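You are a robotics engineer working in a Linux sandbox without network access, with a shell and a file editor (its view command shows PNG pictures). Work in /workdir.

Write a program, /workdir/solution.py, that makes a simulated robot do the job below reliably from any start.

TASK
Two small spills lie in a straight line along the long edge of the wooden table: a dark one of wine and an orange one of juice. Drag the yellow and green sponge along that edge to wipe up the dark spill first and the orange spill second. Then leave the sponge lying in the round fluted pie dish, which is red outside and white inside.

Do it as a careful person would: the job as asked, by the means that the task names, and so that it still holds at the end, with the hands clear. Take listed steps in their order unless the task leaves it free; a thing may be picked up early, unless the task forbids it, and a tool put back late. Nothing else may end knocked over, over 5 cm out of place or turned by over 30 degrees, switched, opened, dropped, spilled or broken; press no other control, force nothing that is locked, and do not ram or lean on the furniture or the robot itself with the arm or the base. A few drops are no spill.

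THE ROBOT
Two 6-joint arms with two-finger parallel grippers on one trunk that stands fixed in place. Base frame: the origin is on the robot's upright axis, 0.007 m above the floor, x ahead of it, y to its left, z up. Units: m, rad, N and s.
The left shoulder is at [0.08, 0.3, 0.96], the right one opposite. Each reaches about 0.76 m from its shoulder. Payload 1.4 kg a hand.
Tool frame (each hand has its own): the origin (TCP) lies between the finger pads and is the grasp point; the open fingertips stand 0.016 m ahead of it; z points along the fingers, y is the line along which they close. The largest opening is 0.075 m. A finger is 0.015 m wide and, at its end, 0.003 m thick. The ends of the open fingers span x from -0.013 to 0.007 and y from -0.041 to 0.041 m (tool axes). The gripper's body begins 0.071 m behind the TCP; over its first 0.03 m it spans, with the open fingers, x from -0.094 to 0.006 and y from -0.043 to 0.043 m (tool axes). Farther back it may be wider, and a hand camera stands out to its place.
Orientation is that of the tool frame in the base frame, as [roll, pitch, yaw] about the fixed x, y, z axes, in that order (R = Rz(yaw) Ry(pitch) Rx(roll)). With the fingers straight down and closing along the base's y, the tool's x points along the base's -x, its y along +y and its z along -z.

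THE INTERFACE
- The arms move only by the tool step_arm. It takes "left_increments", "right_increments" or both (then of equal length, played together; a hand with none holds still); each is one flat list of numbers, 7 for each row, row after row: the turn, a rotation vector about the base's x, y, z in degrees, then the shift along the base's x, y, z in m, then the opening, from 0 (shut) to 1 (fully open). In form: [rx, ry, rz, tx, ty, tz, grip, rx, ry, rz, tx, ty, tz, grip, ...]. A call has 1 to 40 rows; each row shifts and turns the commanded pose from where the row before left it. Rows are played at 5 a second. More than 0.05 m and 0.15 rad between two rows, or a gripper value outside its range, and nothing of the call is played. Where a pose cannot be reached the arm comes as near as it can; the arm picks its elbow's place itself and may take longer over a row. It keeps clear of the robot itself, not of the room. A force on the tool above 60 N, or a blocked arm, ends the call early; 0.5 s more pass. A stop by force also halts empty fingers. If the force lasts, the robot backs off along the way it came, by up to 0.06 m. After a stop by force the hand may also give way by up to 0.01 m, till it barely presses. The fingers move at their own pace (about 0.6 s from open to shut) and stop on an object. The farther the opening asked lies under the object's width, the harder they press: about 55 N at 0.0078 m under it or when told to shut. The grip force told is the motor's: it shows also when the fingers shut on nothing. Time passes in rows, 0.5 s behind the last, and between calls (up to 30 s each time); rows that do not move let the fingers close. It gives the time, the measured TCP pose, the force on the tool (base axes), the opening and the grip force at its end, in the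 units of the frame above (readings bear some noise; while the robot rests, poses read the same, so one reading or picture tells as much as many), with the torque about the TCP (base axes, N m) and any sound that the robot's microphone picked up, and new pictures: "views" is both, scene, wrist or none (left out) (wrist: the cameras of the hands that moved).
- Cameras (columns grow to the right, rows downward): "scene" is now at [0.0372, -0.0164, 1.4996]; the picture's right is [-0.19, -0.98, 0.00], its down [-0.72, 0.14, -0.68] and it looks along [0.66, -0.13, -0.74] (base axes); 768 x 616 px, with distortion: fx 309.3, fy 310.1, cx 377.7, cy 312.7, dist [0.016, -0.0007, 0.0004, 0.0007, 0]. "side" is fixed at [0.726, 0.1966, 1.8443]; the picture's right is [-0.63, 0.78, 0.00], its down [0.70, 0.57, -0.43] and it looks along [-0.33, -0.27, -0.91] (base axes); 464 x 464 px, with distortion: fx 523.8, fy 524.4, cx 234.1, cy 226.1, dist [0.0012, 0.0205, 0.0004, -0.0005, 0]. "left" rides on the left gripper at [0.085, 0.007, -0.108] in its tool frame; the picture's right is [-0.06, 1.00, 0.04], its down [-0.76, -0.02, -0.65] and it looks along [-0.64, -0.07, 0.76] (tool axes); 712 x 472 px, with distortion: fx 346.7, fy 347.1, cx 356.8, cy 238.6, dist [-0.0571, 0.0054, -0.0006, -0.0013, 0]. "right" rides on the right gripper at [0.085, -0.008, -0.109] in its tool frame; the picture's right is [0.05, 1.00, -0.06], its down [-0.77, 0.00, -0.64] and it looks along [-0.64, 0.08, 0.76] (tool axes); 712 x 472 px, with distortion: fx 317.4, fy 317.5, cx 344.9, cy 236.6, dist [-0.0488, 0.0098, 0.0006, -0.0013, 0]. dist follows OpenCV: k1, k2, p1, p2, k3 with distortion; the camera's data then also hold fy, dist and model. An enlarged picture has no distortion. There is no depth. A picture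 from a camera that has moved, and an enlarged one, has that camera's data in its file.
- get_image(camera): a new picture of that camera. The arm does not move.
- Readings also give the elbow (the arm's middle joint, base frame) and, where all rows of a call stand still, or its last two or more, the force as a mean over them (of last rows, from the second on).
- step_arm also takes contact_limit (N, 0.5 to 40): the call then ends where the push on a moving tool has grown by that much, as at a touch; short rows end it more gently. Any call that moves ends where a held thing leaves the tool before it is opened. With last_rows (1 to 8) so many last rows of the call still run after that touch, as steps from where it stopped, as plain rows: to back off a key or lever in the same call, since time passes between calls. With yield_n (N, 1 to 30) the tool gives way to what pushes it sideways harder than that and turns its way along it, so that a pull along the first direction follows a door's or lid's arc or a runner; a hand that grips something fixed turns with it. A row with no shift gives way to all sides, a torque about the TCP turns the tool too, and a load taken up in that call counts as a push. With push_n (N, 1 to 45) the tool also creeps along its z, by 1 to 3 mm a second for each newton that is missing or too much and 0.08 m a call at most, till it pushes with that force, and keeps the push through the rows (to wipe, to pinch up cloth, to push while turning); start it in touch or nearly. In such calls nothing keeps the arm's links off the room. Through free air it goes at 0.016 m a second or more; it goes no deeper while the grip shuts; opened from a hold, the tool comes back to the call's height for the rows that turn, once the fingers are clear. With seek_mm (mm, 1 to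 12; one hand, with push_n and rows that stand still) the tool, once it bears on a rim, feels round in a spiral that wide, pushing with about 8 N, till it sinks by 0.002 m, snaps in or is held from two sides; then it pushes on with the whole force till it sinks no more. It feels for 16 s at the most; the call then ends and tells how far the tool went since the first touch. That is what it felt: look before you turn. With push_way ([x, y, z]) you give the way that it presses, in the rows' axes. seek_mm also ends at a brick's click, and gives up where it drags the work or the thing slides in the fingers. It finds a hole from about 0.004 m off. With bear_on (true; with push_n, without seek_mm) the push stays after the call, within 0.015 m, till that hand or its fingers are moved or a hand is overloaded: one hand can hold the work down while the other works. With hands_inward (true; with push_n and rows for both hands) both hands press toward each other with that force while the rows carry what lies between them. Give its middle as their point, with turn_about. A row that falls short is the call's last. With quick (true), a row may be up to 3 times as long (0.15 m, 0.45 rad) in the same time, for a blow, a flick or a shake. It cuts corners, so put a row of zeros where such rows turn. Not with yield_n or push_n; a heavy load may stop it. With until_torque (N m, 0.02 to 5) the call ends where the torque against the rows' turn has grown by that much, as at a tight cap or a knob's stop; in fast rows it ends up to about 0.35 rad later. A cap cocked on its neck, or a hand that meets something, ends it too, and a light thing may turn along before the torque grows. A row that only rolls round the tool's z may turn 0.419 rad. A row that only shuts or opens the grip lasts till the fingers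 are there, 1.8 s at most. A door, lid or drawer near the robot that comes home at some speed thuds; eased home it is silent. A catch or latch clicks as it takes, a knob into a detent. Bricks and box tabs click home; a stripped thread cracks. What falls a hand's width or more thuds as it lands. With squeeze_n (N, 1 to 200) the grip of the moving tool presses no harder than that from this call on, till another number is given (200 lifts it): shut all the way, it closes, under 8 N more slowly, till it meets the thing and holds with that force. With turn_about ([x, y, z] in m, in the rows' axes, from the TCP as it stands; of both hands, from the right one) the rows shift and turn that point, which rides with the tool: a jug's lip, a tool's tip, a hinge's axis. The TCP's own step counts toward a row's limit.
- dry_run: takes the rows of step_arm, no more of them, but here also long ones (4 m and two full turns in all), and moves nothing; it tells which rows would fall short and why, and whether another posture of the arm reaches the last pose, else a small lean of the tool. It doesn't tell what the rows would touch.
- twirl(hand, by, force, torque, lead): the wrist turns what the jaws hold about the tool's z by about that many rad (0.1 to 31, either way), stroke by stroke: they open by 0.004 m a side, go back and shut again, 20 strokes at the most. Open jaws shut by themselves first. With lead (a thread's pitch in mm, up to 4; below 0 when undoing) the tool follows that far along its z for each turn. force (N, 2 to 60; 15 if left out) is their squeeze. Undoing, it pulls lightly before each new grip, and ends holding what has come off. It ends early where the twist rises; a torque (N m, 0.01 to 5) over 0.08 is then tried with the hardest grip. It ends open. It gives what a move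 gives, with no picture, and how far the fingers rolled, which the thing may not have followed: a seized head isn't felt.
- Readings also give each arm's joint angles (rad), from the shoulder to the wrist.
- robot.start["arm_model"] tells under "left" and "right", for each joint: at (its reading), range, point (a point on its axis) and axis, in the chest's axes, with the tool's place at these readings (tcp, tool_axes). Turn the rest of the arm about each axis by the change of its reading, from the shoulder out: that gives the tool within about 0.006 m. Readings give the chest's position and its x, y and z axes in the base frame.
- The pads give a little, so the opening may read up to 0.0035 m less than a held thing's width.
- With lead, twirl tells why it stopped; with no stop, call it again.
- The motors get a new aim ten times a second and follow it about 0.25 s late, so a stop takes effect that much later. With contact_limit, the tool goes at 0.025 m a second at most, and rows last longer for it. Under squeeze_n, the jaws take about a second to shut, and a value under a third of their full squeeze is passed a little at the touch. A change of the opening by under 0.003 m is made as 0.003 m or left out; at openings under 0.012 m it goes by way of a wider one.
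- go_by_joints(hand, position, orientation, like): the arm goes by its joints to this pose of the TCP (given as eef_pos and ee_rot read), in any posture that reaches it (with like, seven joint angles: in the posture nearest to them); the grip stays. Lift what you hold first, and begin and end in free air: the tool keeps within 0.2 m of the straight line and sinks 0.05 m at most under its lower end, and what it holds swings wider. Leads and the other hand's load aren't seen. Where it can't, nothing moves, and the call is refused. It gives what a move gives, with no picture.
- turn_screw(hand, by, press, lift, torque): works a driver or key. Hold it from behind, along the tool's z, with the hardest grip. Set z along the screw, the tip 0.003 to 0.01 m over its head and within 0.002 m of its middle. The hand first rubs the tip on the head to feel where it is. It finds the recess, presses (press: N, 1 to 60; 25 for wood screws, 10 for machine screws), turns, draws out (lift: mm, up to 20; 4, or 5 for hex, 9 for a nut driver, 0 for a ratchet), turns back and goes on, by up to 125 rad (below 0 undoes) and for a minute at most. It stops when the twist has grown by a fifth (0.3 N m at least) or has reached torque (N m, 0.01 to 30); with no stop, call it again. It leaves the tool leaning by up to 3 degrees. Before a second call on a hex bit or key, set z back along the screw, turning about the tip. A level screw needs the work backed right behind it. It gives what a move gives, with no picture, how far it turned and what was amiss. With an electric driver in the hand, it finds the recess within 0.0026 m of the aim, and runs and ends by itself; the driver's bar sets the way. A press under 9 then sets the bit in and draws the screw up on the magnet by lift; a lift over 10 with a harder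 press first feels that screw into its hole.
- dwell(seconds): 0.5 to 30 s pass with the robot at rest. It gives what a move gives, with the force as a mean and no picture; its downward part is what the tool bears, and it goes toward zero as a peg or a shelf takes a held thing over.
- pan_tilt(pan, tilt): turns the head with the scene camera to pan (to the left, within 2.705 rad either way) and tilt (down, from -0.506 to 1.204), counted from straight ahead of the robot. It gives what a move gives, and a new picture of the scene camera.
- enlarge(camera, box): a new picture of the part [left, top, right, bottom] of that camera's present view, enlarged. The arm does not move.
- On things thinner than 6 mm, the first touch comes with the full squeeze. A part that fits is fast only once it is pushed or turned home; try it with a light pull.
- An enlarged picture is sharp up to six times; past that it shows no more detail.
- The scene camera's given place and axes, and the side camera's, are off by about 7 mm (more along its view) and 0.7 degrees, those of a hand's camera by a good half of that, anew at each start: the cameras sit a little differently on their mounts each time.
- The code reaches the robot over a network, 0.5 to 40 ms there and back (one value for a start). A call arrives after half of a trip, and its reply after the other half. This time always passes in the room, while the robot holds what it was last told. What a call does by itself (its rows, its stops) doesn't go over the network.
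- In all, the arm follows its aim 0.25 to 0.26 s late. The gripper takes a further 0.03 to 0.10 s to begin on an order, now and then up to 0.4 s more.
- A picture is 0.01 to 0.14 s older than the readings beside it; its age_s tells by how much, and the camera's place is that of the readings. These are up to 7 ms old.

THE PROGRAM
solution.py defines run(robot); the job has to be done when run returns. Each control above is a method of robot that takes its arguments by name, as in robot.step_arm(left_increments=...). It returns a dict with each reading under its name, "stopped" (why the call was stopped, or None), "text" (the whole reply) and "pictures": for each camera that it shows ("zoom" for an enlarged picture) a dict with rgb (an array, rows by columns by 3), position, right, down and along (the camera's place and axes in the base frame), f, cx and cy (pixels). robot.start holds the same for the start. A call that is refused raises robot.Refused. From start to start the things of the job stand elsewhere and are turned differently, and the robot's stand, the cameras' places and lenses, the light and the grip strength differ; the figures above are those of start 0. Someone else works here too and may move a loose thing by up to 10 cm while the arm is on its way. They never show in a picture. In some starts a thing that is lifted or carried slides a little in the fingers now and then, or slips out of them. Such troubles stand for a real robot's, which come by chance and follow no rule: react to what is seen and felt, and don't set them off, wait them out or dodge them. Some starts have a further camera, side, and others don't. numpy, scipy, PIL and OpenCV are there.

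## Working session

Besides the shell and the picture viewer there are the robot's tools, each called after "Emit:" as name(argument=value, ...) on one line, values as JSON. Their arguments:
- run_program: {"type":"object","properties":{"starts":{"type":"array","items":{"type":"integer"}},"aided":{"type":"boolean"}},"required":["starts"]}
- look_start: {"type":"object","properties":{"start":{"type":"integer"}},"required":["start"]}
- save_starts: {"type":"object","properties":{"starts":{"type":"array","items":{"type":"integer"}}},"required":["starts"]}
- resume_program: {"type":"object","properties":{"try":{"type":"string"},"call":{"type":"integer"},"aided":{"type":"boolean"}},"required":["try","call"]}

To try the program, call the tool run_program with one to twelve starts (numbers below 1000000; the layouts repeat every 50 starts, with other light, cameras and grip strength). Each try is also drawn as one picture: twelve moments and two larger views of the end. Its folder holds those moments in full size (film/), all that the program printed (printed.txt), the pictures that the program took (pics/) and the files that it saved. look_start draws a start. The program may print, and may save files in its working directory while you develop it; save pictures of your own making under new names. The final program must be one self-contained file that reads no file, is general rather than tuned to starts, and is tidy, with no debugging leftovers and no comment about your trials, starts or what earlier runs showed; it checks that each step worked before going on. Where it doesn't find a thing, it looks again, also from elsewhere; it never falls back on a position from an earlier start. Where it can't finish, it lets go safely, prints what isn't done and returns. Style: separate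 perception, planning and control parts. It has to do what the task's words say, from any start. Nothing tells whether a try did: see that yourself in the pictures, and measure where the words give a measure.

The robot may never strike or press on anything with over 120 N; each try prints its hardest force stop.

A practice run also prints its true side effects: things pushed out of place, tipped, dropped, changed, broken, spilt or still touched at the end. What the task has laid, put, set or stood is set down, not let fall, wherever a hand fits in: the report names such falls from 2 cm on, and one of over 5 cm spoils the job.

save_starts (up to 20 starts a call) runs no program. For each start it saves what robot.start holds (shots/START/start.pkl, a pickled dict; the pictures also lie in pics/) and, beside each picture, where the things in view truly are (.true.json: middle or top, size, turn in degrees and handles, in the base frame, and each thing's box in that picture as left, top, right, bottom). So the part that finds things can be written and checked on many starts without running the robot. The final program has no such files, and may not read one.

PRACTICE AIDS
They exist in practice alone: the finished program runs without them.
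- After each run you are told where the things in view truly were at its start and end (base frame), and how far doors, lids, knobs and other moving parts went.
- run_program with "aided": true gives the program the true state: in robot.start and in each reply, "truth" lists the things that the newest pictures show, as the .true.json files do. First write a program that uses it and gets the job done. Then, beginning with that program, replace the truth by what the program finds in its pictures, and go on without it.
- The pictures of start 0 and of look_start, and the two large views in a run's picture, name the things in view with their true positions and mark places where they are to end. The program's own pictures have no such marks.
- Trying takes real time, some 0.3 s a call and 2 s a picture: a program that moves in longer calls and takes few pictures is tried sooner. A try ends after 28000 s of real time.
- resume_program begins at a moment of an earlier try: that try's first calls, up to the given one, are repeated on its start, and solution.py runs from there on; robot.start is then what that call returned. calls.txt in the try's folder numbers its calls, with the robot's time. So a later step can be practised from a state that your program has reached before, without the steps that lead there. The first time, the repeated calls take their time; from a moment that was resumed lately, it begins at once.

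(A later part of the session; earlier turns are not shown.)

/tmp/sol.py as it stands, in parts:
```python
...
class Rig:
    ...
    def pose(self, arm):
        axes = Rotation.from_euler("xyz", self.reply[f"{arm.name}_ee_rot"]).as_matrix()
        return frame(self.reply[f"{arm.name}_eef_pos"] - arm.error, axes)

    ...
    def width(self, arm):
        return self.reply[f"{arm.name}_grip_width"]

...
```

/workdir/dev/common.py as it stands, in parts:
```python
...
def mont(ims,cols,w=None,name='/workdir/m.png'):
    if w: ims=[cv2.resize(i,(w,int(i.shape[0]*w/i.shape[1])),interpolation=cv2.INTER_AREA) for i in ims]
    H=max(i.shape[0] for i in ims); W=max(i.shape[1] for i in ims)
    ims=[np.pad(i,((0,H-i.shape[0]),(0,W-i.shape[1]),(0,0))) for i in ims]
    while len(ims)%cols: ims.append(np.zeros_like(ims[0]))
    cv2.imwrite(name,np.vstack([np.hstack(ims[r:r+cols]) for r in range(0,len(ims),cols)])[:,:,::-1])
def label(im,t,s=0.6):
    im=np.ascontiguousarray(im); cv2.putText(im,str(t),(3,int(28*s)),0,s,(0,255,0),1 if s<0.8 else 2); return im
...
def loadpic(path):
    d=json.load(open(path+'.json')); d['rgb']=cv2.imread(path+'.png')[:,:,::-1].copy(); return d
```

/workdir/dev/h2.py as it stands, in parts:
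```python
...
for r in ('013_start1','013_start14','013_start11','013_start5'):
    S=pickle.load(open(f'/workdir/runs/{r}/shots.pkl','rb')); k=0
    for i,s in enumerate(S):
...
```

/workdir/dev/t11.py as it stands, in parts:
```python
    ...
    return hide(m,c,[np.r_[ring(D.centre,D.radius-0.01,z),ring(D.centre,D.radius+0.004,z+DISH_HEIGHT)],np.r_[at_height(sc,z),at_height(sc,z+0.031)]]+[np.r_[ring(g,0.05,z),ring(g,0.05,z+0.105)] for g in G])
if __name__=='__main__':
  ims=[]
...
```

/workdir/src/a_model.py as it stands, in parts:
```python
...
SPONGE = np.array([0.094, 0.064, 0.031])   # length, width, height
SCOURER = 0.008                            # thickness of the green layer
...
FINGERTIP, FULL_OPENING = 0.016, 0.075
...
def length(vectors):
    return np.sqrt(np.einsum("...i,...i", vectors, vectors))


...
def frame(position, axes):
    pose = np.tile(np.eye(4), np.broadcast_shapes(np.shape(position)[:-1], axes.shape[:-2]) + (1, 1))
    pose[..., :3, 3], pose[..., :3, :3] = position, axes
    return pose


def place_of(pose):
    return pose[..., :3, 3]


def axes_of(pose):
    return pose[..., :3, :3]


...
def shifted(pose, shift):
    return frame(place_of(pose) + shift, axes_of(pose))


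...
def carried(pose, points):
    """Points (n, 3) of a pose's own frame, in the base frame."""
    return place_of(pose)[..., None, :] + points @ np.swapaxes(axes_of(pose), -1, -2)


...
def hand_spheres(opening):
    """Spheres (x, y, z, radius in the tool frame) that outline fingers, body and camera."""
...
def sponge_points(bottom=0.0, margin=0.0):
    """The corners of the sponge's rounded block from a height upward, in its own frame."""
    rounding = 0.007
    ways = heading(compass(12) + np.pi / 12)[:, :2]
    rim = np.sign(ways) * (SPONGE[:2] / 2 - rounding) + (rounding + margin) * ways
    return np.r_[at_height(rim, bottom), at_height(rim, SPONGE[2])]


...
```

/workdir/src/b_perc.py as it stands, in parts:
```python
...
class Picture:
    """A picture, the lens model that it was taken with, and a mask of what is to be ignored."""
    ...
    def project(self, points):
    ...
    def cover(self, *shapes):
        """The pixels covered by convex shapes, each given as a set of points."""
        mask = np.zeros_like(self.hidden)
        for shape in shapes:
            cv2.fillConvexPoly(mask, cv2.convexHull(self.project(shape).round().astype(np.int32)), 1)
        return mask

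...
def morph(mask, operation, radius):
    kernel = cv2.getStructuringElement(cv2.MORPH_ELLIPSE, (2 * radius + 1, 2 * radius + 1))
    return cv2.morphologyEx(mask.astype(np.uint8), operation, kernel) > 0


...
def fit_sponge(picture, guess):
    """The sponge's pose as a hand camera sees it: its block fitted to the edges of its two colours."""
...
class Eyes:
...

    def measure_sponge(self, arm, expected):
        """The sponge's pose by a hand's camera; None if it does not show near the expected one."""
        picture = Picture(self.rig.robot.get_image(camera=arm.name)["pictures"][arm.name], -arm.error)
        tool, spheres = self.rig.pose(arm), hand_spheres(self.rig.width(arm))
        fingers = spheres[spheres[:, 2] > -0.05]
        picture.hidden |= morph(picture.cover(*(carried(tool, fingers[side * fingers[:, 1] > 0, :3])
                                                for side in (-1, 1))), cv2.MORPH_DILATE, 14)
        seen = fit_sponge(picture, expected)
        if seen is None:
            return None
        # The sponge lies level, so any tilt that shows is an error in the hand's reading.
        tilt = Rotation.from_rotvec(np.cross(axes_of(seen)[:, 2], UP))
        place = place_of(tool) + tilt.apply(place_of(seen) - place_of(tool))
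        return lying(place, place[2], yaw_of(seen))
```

View /workdir/m.png

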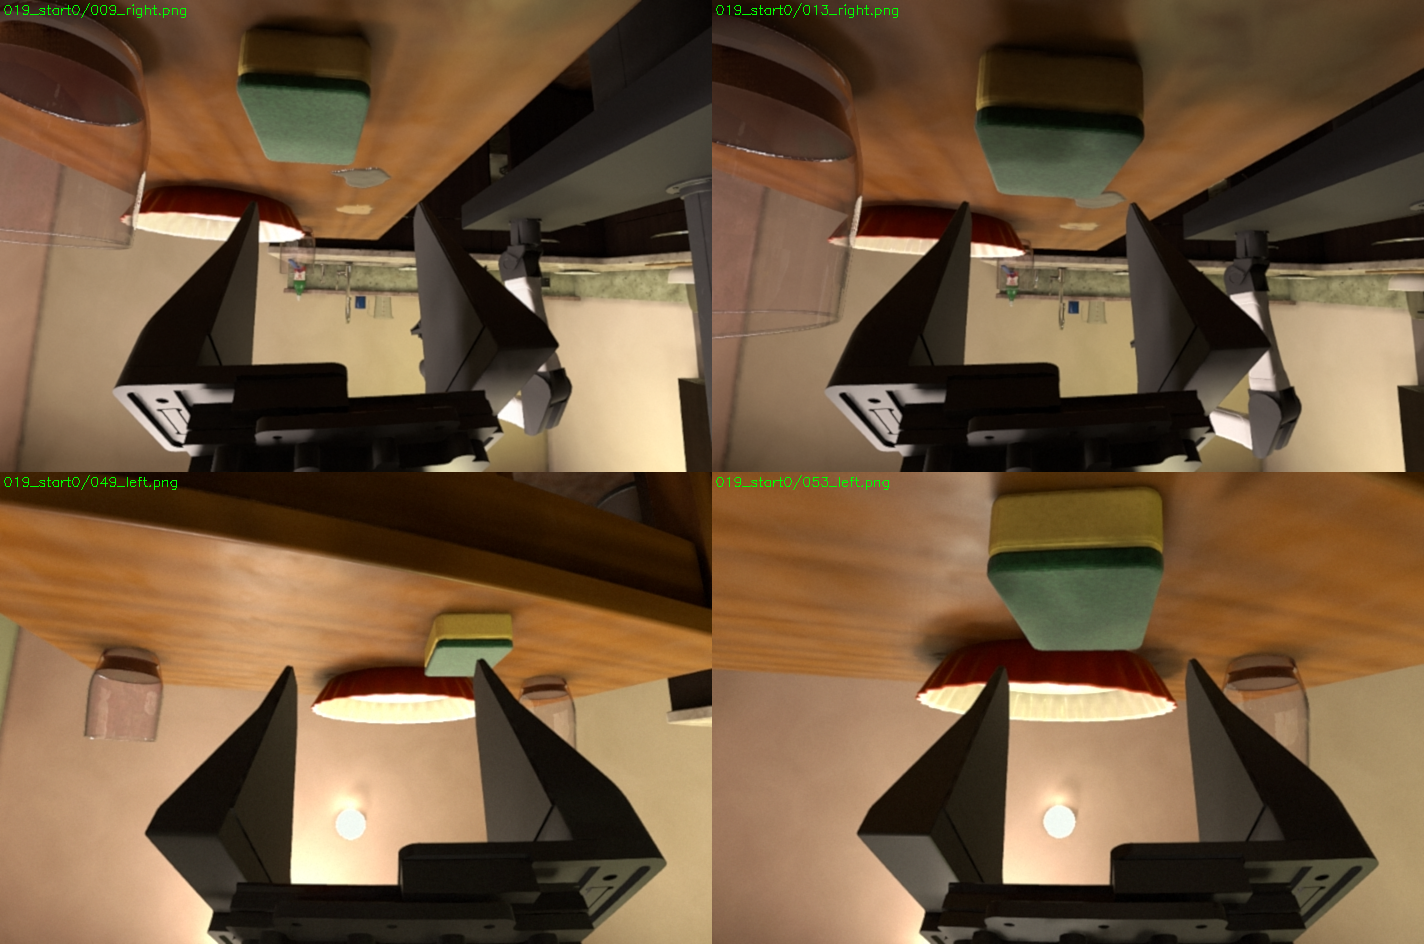

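```bash
cd /workdir && cat > dev/h5.py <<'E'
from common import *
import os
# overlay fits for hand pictures of runs
def handshots(r):
    S=pickle.load(open(f'/workdir/runs/{r}/shots.pkl','rb'))
    fs=[f for f in sorted(glob.glob(f'/workdir/runs/{r}/pics/*.png')) if not os.path.basename(f).startswith('000')]
    assert len(fs)==len(S),(len(fs),len(S))
    for f,s in zip(fs,S):
        yield f,s
def toolpose(s,hand):
    return frame(s['reply'][hand+'_eef_pos'],Rotation.from_euler('xyz',s['reply'][hand+'_ee_rot']).as_matrix())
if __name__=='__main__':
  ims=[]
  for r in sys.argv[1:]:
    r,_,sel=r.partition(':')
    for f,s in handshots(r):
        hand=f[:-4].split('_')[-1]
        if hand not in ('left','right'): continue
        if sel and str(int(os.path.basename(f)[:3])) not in sel.split(','): continue
        e=s['errors'][hand=='right']; p=Picture(loadpic(f[:-4]),-e); T=s['expected']; tool=shifted(toolpose(s,hand),-e); w=s['reply'][hand+'_grip_width']
        sp=hand_spheres(w); fingers=sp[sp[:,2]>-0.05]
        p.hidden |= morph(p.cover(*(carried(tool, fingers[side * fingers[:, 1] > 0, :3]) for side in (-1, 1))), cv2.MORPH_DILATE, 14)
        seen=fit_sponge(p,T); im=p.rgb.copy()
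        for pose,col in ((T,(0,0,255)),(seen,(255,0,0))):
          if pose is not None:
            for b in (0,SPONGE[2]-SCOURER):
                cv2.polylines(im,[cv2.convexHull(p.project(carried(pose,sponge_points(b))).round().astype(np.int32))],True,col,1)
        for q in p.project(carried(tool,np.array([(x,sd*(w/2+k),0.016) for x in (0.007,-0.013) for sd in (-1,1) for k in (0,0.003)]))):
            cv2.circle(im,tuple(q.round().astype(int)),1,(0,255,255),-1)
        ims.append(label(im[:330,120:600],f[14:].replace('/pics',''),0.5))
  mont(ims,4 if len(ims)>6 else 3 if len(ims)>4 else 2)
E
cd dev && OMP_NUM_THREADS=1 python h5.py 019_start0
```

```text
(no output)
```

View /workdir/m.png

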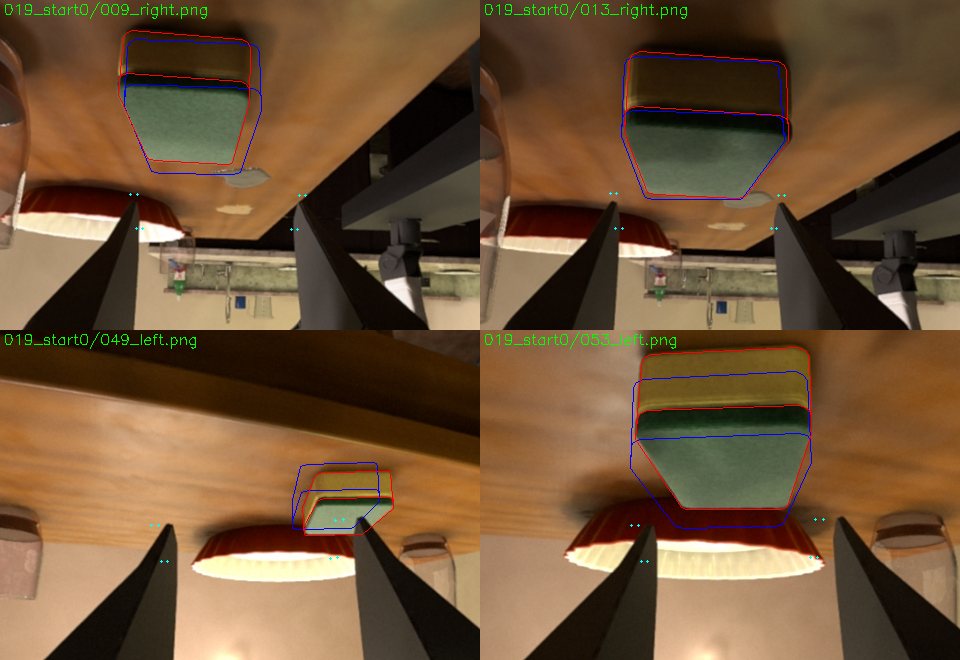

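```bash
cd /workdir/dev && ls ../shots/0 ../shots/0/pics && cat > f1.py <<'E'
from common import *
from h5 import toolpose
ims=[]
for n in range(12):
    S=pickle.load(open(f'/workdir/shots/{n}/start.pkl','rb'))
    for hand in ('left','right'):
        p=Picture(S['pictures'][hand]); tool=toolpose({'reply':S},hand); w=S[hand+'_grip_width']
        print(n,hand,(p.position-place_of(tool))@axes_of(tool),p.rgb.shape)
        im=(255*(p.rgb/255)**0.6).astype(np.uint8)
        for sd in (-1,1):
            pts=np.array([(-0.035,w/2,-0.012),(-0.008,w/2,0.016),(0.004,w/2,0.016),(0.004,w/2+0.003,0.016),(0.008,w/2+0.012,-0.02)])*(1,sd,1)
            for q in p.project(carried(tool,pts)): cv2.circle(im,tuple(q.round().astype(int)),2,(0,255,255),-1)
        c=p.project(carried(tool,np.array([(-0.015,0,0.)])))[0]; k=p.focal[0]/340
        ims.append(label(cv2.resize(cv2.getRectSubPix(im,(int(380*k),int(200*k)),tuple(map(float,c))),(380,200)),f'{n}{hand}'))
mont(ims,4)
E
OMP_NUM_THREADS=1 python f1.py
```

```text
../shots/0:
pics
start.pkl

../shots/0/pics:
000_left.json
000_left.png
000_left.true.json
000_right.json
000_right.png
000_right.true.json
000_scene.json
000_scene.png
000_scene.true.json
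000_side.json
000_side.png
000_side.true.json
0 left [ 0.086  0.007 -0.108] (472, 712, 3)
0 right [ 0.086 -0.009 -0.108] (472, 712, 3)
1 left [ 0.088  0.013 -0.108] (472, 712, 3)
1 right [ 0.086 -0.006 -0.103] (472, 712, 3)
2 left [ 0.085  0.007 -0.106] (472, 712, 3)
2 right [ 0.08  -0.009 -0.107] (472, 712, 3)
3 left [ 0.084  0.004 -0.105] (472, 712, 3)
3 right [ 0.088 -0.007 -0.107] (472, 712, 3)
4 left [ 0.087  0.002 -0.107] (472, 712, 3)
4 right [ 0.086 -0.004 -0.108] (472, 712, 3)
5 left [ 0.087  0.009 -0.105] (472, 712, 3)
5 right [ 0.085 -0.01  -0.104] (472, 712, 3)
6 left [ 0.084  0.007 -0.106] (472, 712, 3)
6 right [ 0.085 -0.009 -0.104] (472, 712, 3)
7 left [ 0.08   0.002 -0.105] (472, 712, 3)
7 right [ 0.091 -0.01  -0.109] (472, 712, 3)
8 left [ 0.088  0.003 -0.108] (472, 712, 3)
8 right [ 0.083 -0.012 -0.106] (472, 712, 3)
9 left [ 0.083  0.007 -0.103] (472, 712, 3)
9 right [ 0.082 -0.013 -0.107] (472, 712, 3)
10 left [ 0.084  0.003 -0.105] (472, 712, 3)
10 right [ 0.086 -0.008 -0.105] (472, 712, 3)
11 left [ 0.081  0.004 -0.104] (472, 712, 3)
11 right [ 0.084 -0.014 -0.105] (472, 712, 3)
```

View /workdir/m.png

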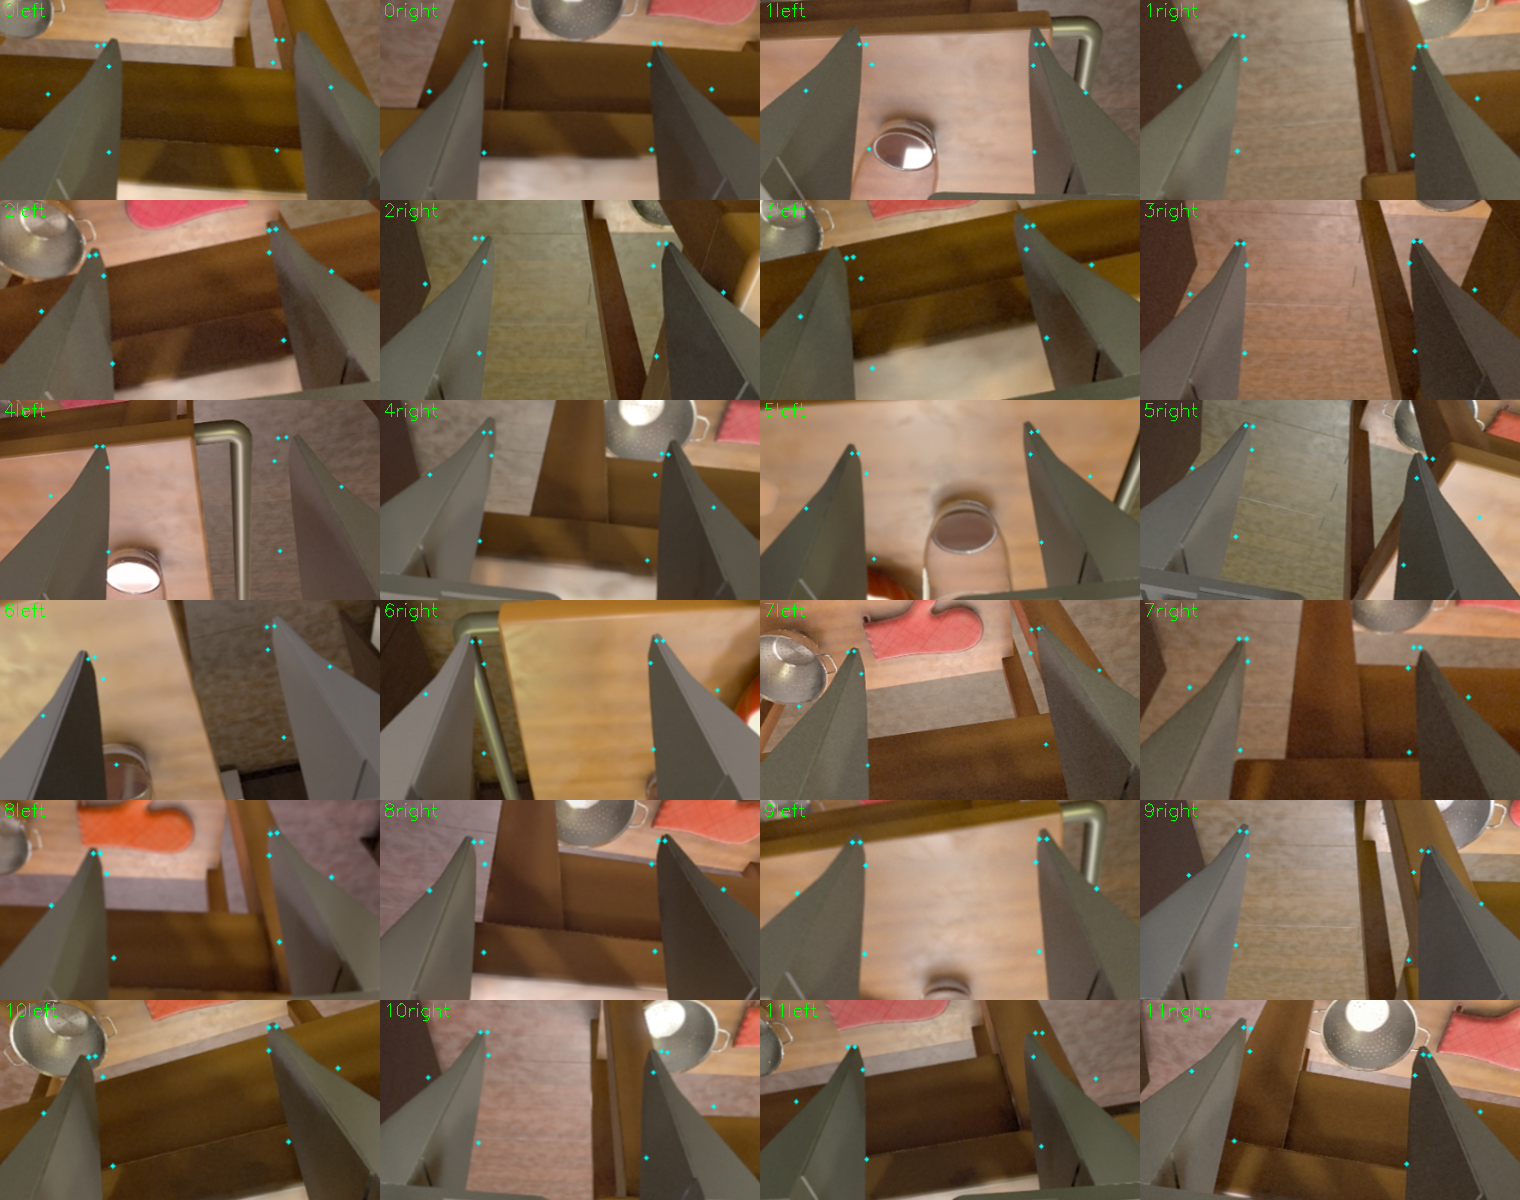

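```bash
cd /workdir/dev && cat > f2.py <<'E'
from common import *
from h5 import toolpose
SH=np.array(list(product(np.arange(-8,8.1,2),np.arange(-12,12.1,0.75),np.arange(-12,12.1,2))))/1000
def pts(O,n=8):
    line=np.concatenate([np.linspace(a,b,n,endpoint=False) for a,b in zip(O,O[1:])])+(0,FULL_OPENING/2,0)
    return np.array([line,line*(1,-1,1)])
def prep(p):
    t=cv2.GaussianBlur(np.log(p.rgb+np.float32(10)),(0,0),1.5)
    return np.stack(np.gradient(t,axis=(0,1)),-1)
def score(p,G,tool,O,SH):
    L=pts(O); px=p.project(carried(tool,L+SH[:,None,None]))
    tang=np.gradient(px[len(SH)//2],axis=1); nrm=tang*(1,-1)/length(tang)[...,None]
    c,r=np.moveaxis(np.clip(px.round().astype(int),0,p.size-1),-1,0)
    return np.sqrt(length(np.einsum('...ck,...k->...c',G[r,c],nrm))).mean((1,2))
D=[]
for n in range(40):
    S=pickle.load(open(f'/workdir/shots/{n}/start.pkl','rb'))
    for hand in ('left','right'):
        p=Picture(S['pictures'][hand]); D.append((f'{n}{hand}',p,prep(p),toolpose({'reply':S},hand)))
O=np.array([(-0.035,0.001,-0.012),(-0.008,0.0005,0.016),(0.004,0.0015,0.016),(0.004,0.0055,0.0),(0.006,0.014,-0.022)])
for it in range(3):
    t0=time.time(); est=np.array([SH[score(p,G,T,O,SH).argmax()] for _,p,G,T in D]); print('mean',est.mean(0)*1000,'sd',est.std(0)*1000,(time.time()-t0)/80)
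    m=np.median(est,0); e0=est-m*(1,0,1); O=O+m*(1,0,1)
    def tot(O): return np.mean([score(p,G,T,O,e[None])[0] for (_,p,G,T),e in zip(D,e0)])
    for rep in range(2):
      for i,j in ((0,1),(1,1),(2,1),(2,0),(3,1),(4,1)):
        ds=np.arange(-3,3.1,0.5)/1000; E=np.zeros_like(O); E[i,j]=1
        O=O+E*ds[np.argmax([tot(O+E*d) for d in ds])]
    print(O*1000,tot(O))
ims=[]
for (name,p,G,T),e in list(zip(D,e0))[:36]:
    im=(255*(p.rgb/255)**0.6).astype(np.uint8)
    for q in p.project(carried(T,pts(O).reshape(-1,3)+e)): cv2.circle(im,tuple(q.round().astype(int)),1,(0,255,255),-1)
    c=p.project(carried(T,np.array([(-0.015,0,0.)])))[0]; k=p.focal[0]/340
    ims.append(label(cv2.resize(cv2.getRectSubPix(im,(int(340*k),int(160*k)),tuple(map(float,c))),(340,160)),f'{name} {(e*1000).round()}',0.5))
mont(ims,4)
E
OMP_NUM_THREADS=1 python f2.py
```

```text
mean [ 2.775 -1.031  1.85 ] sd [3.471 2.968 4.322] 0.037066617608070375
[[-31.    1.5 -10. ]
 [ -4.    0.5  18. ]
 [  8.    1.5  18. ]
 [  8.    5.5   2. ]
 [ 10.    8.  -20. ]] 0.4240555794340364
mean [-0.875 -0.919 -0.2  ] sd [3.389 2.888 4.468] 0.03833382427692413
[[-31.    1.5 -10. ]
 [ -4.    0.5  18. ]
 [  8.    1.5  18. ]
 [  8.    5.5   2. ]
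 [ 10.    8.  -20. ]] 0.4326787808069711
mean [-0.875 -0.919 -0.2  ] sd [3.389 2.888 4.468] 0.041613465547561644
[[-31.    1.5 -10. ]
 [ -4.    0.5  18. ]
 [  8.    1.5  18. ]
 [  8.    5.5   2. ]
 [ 10.    8.  -20. ]] 0.4326787808069711
```

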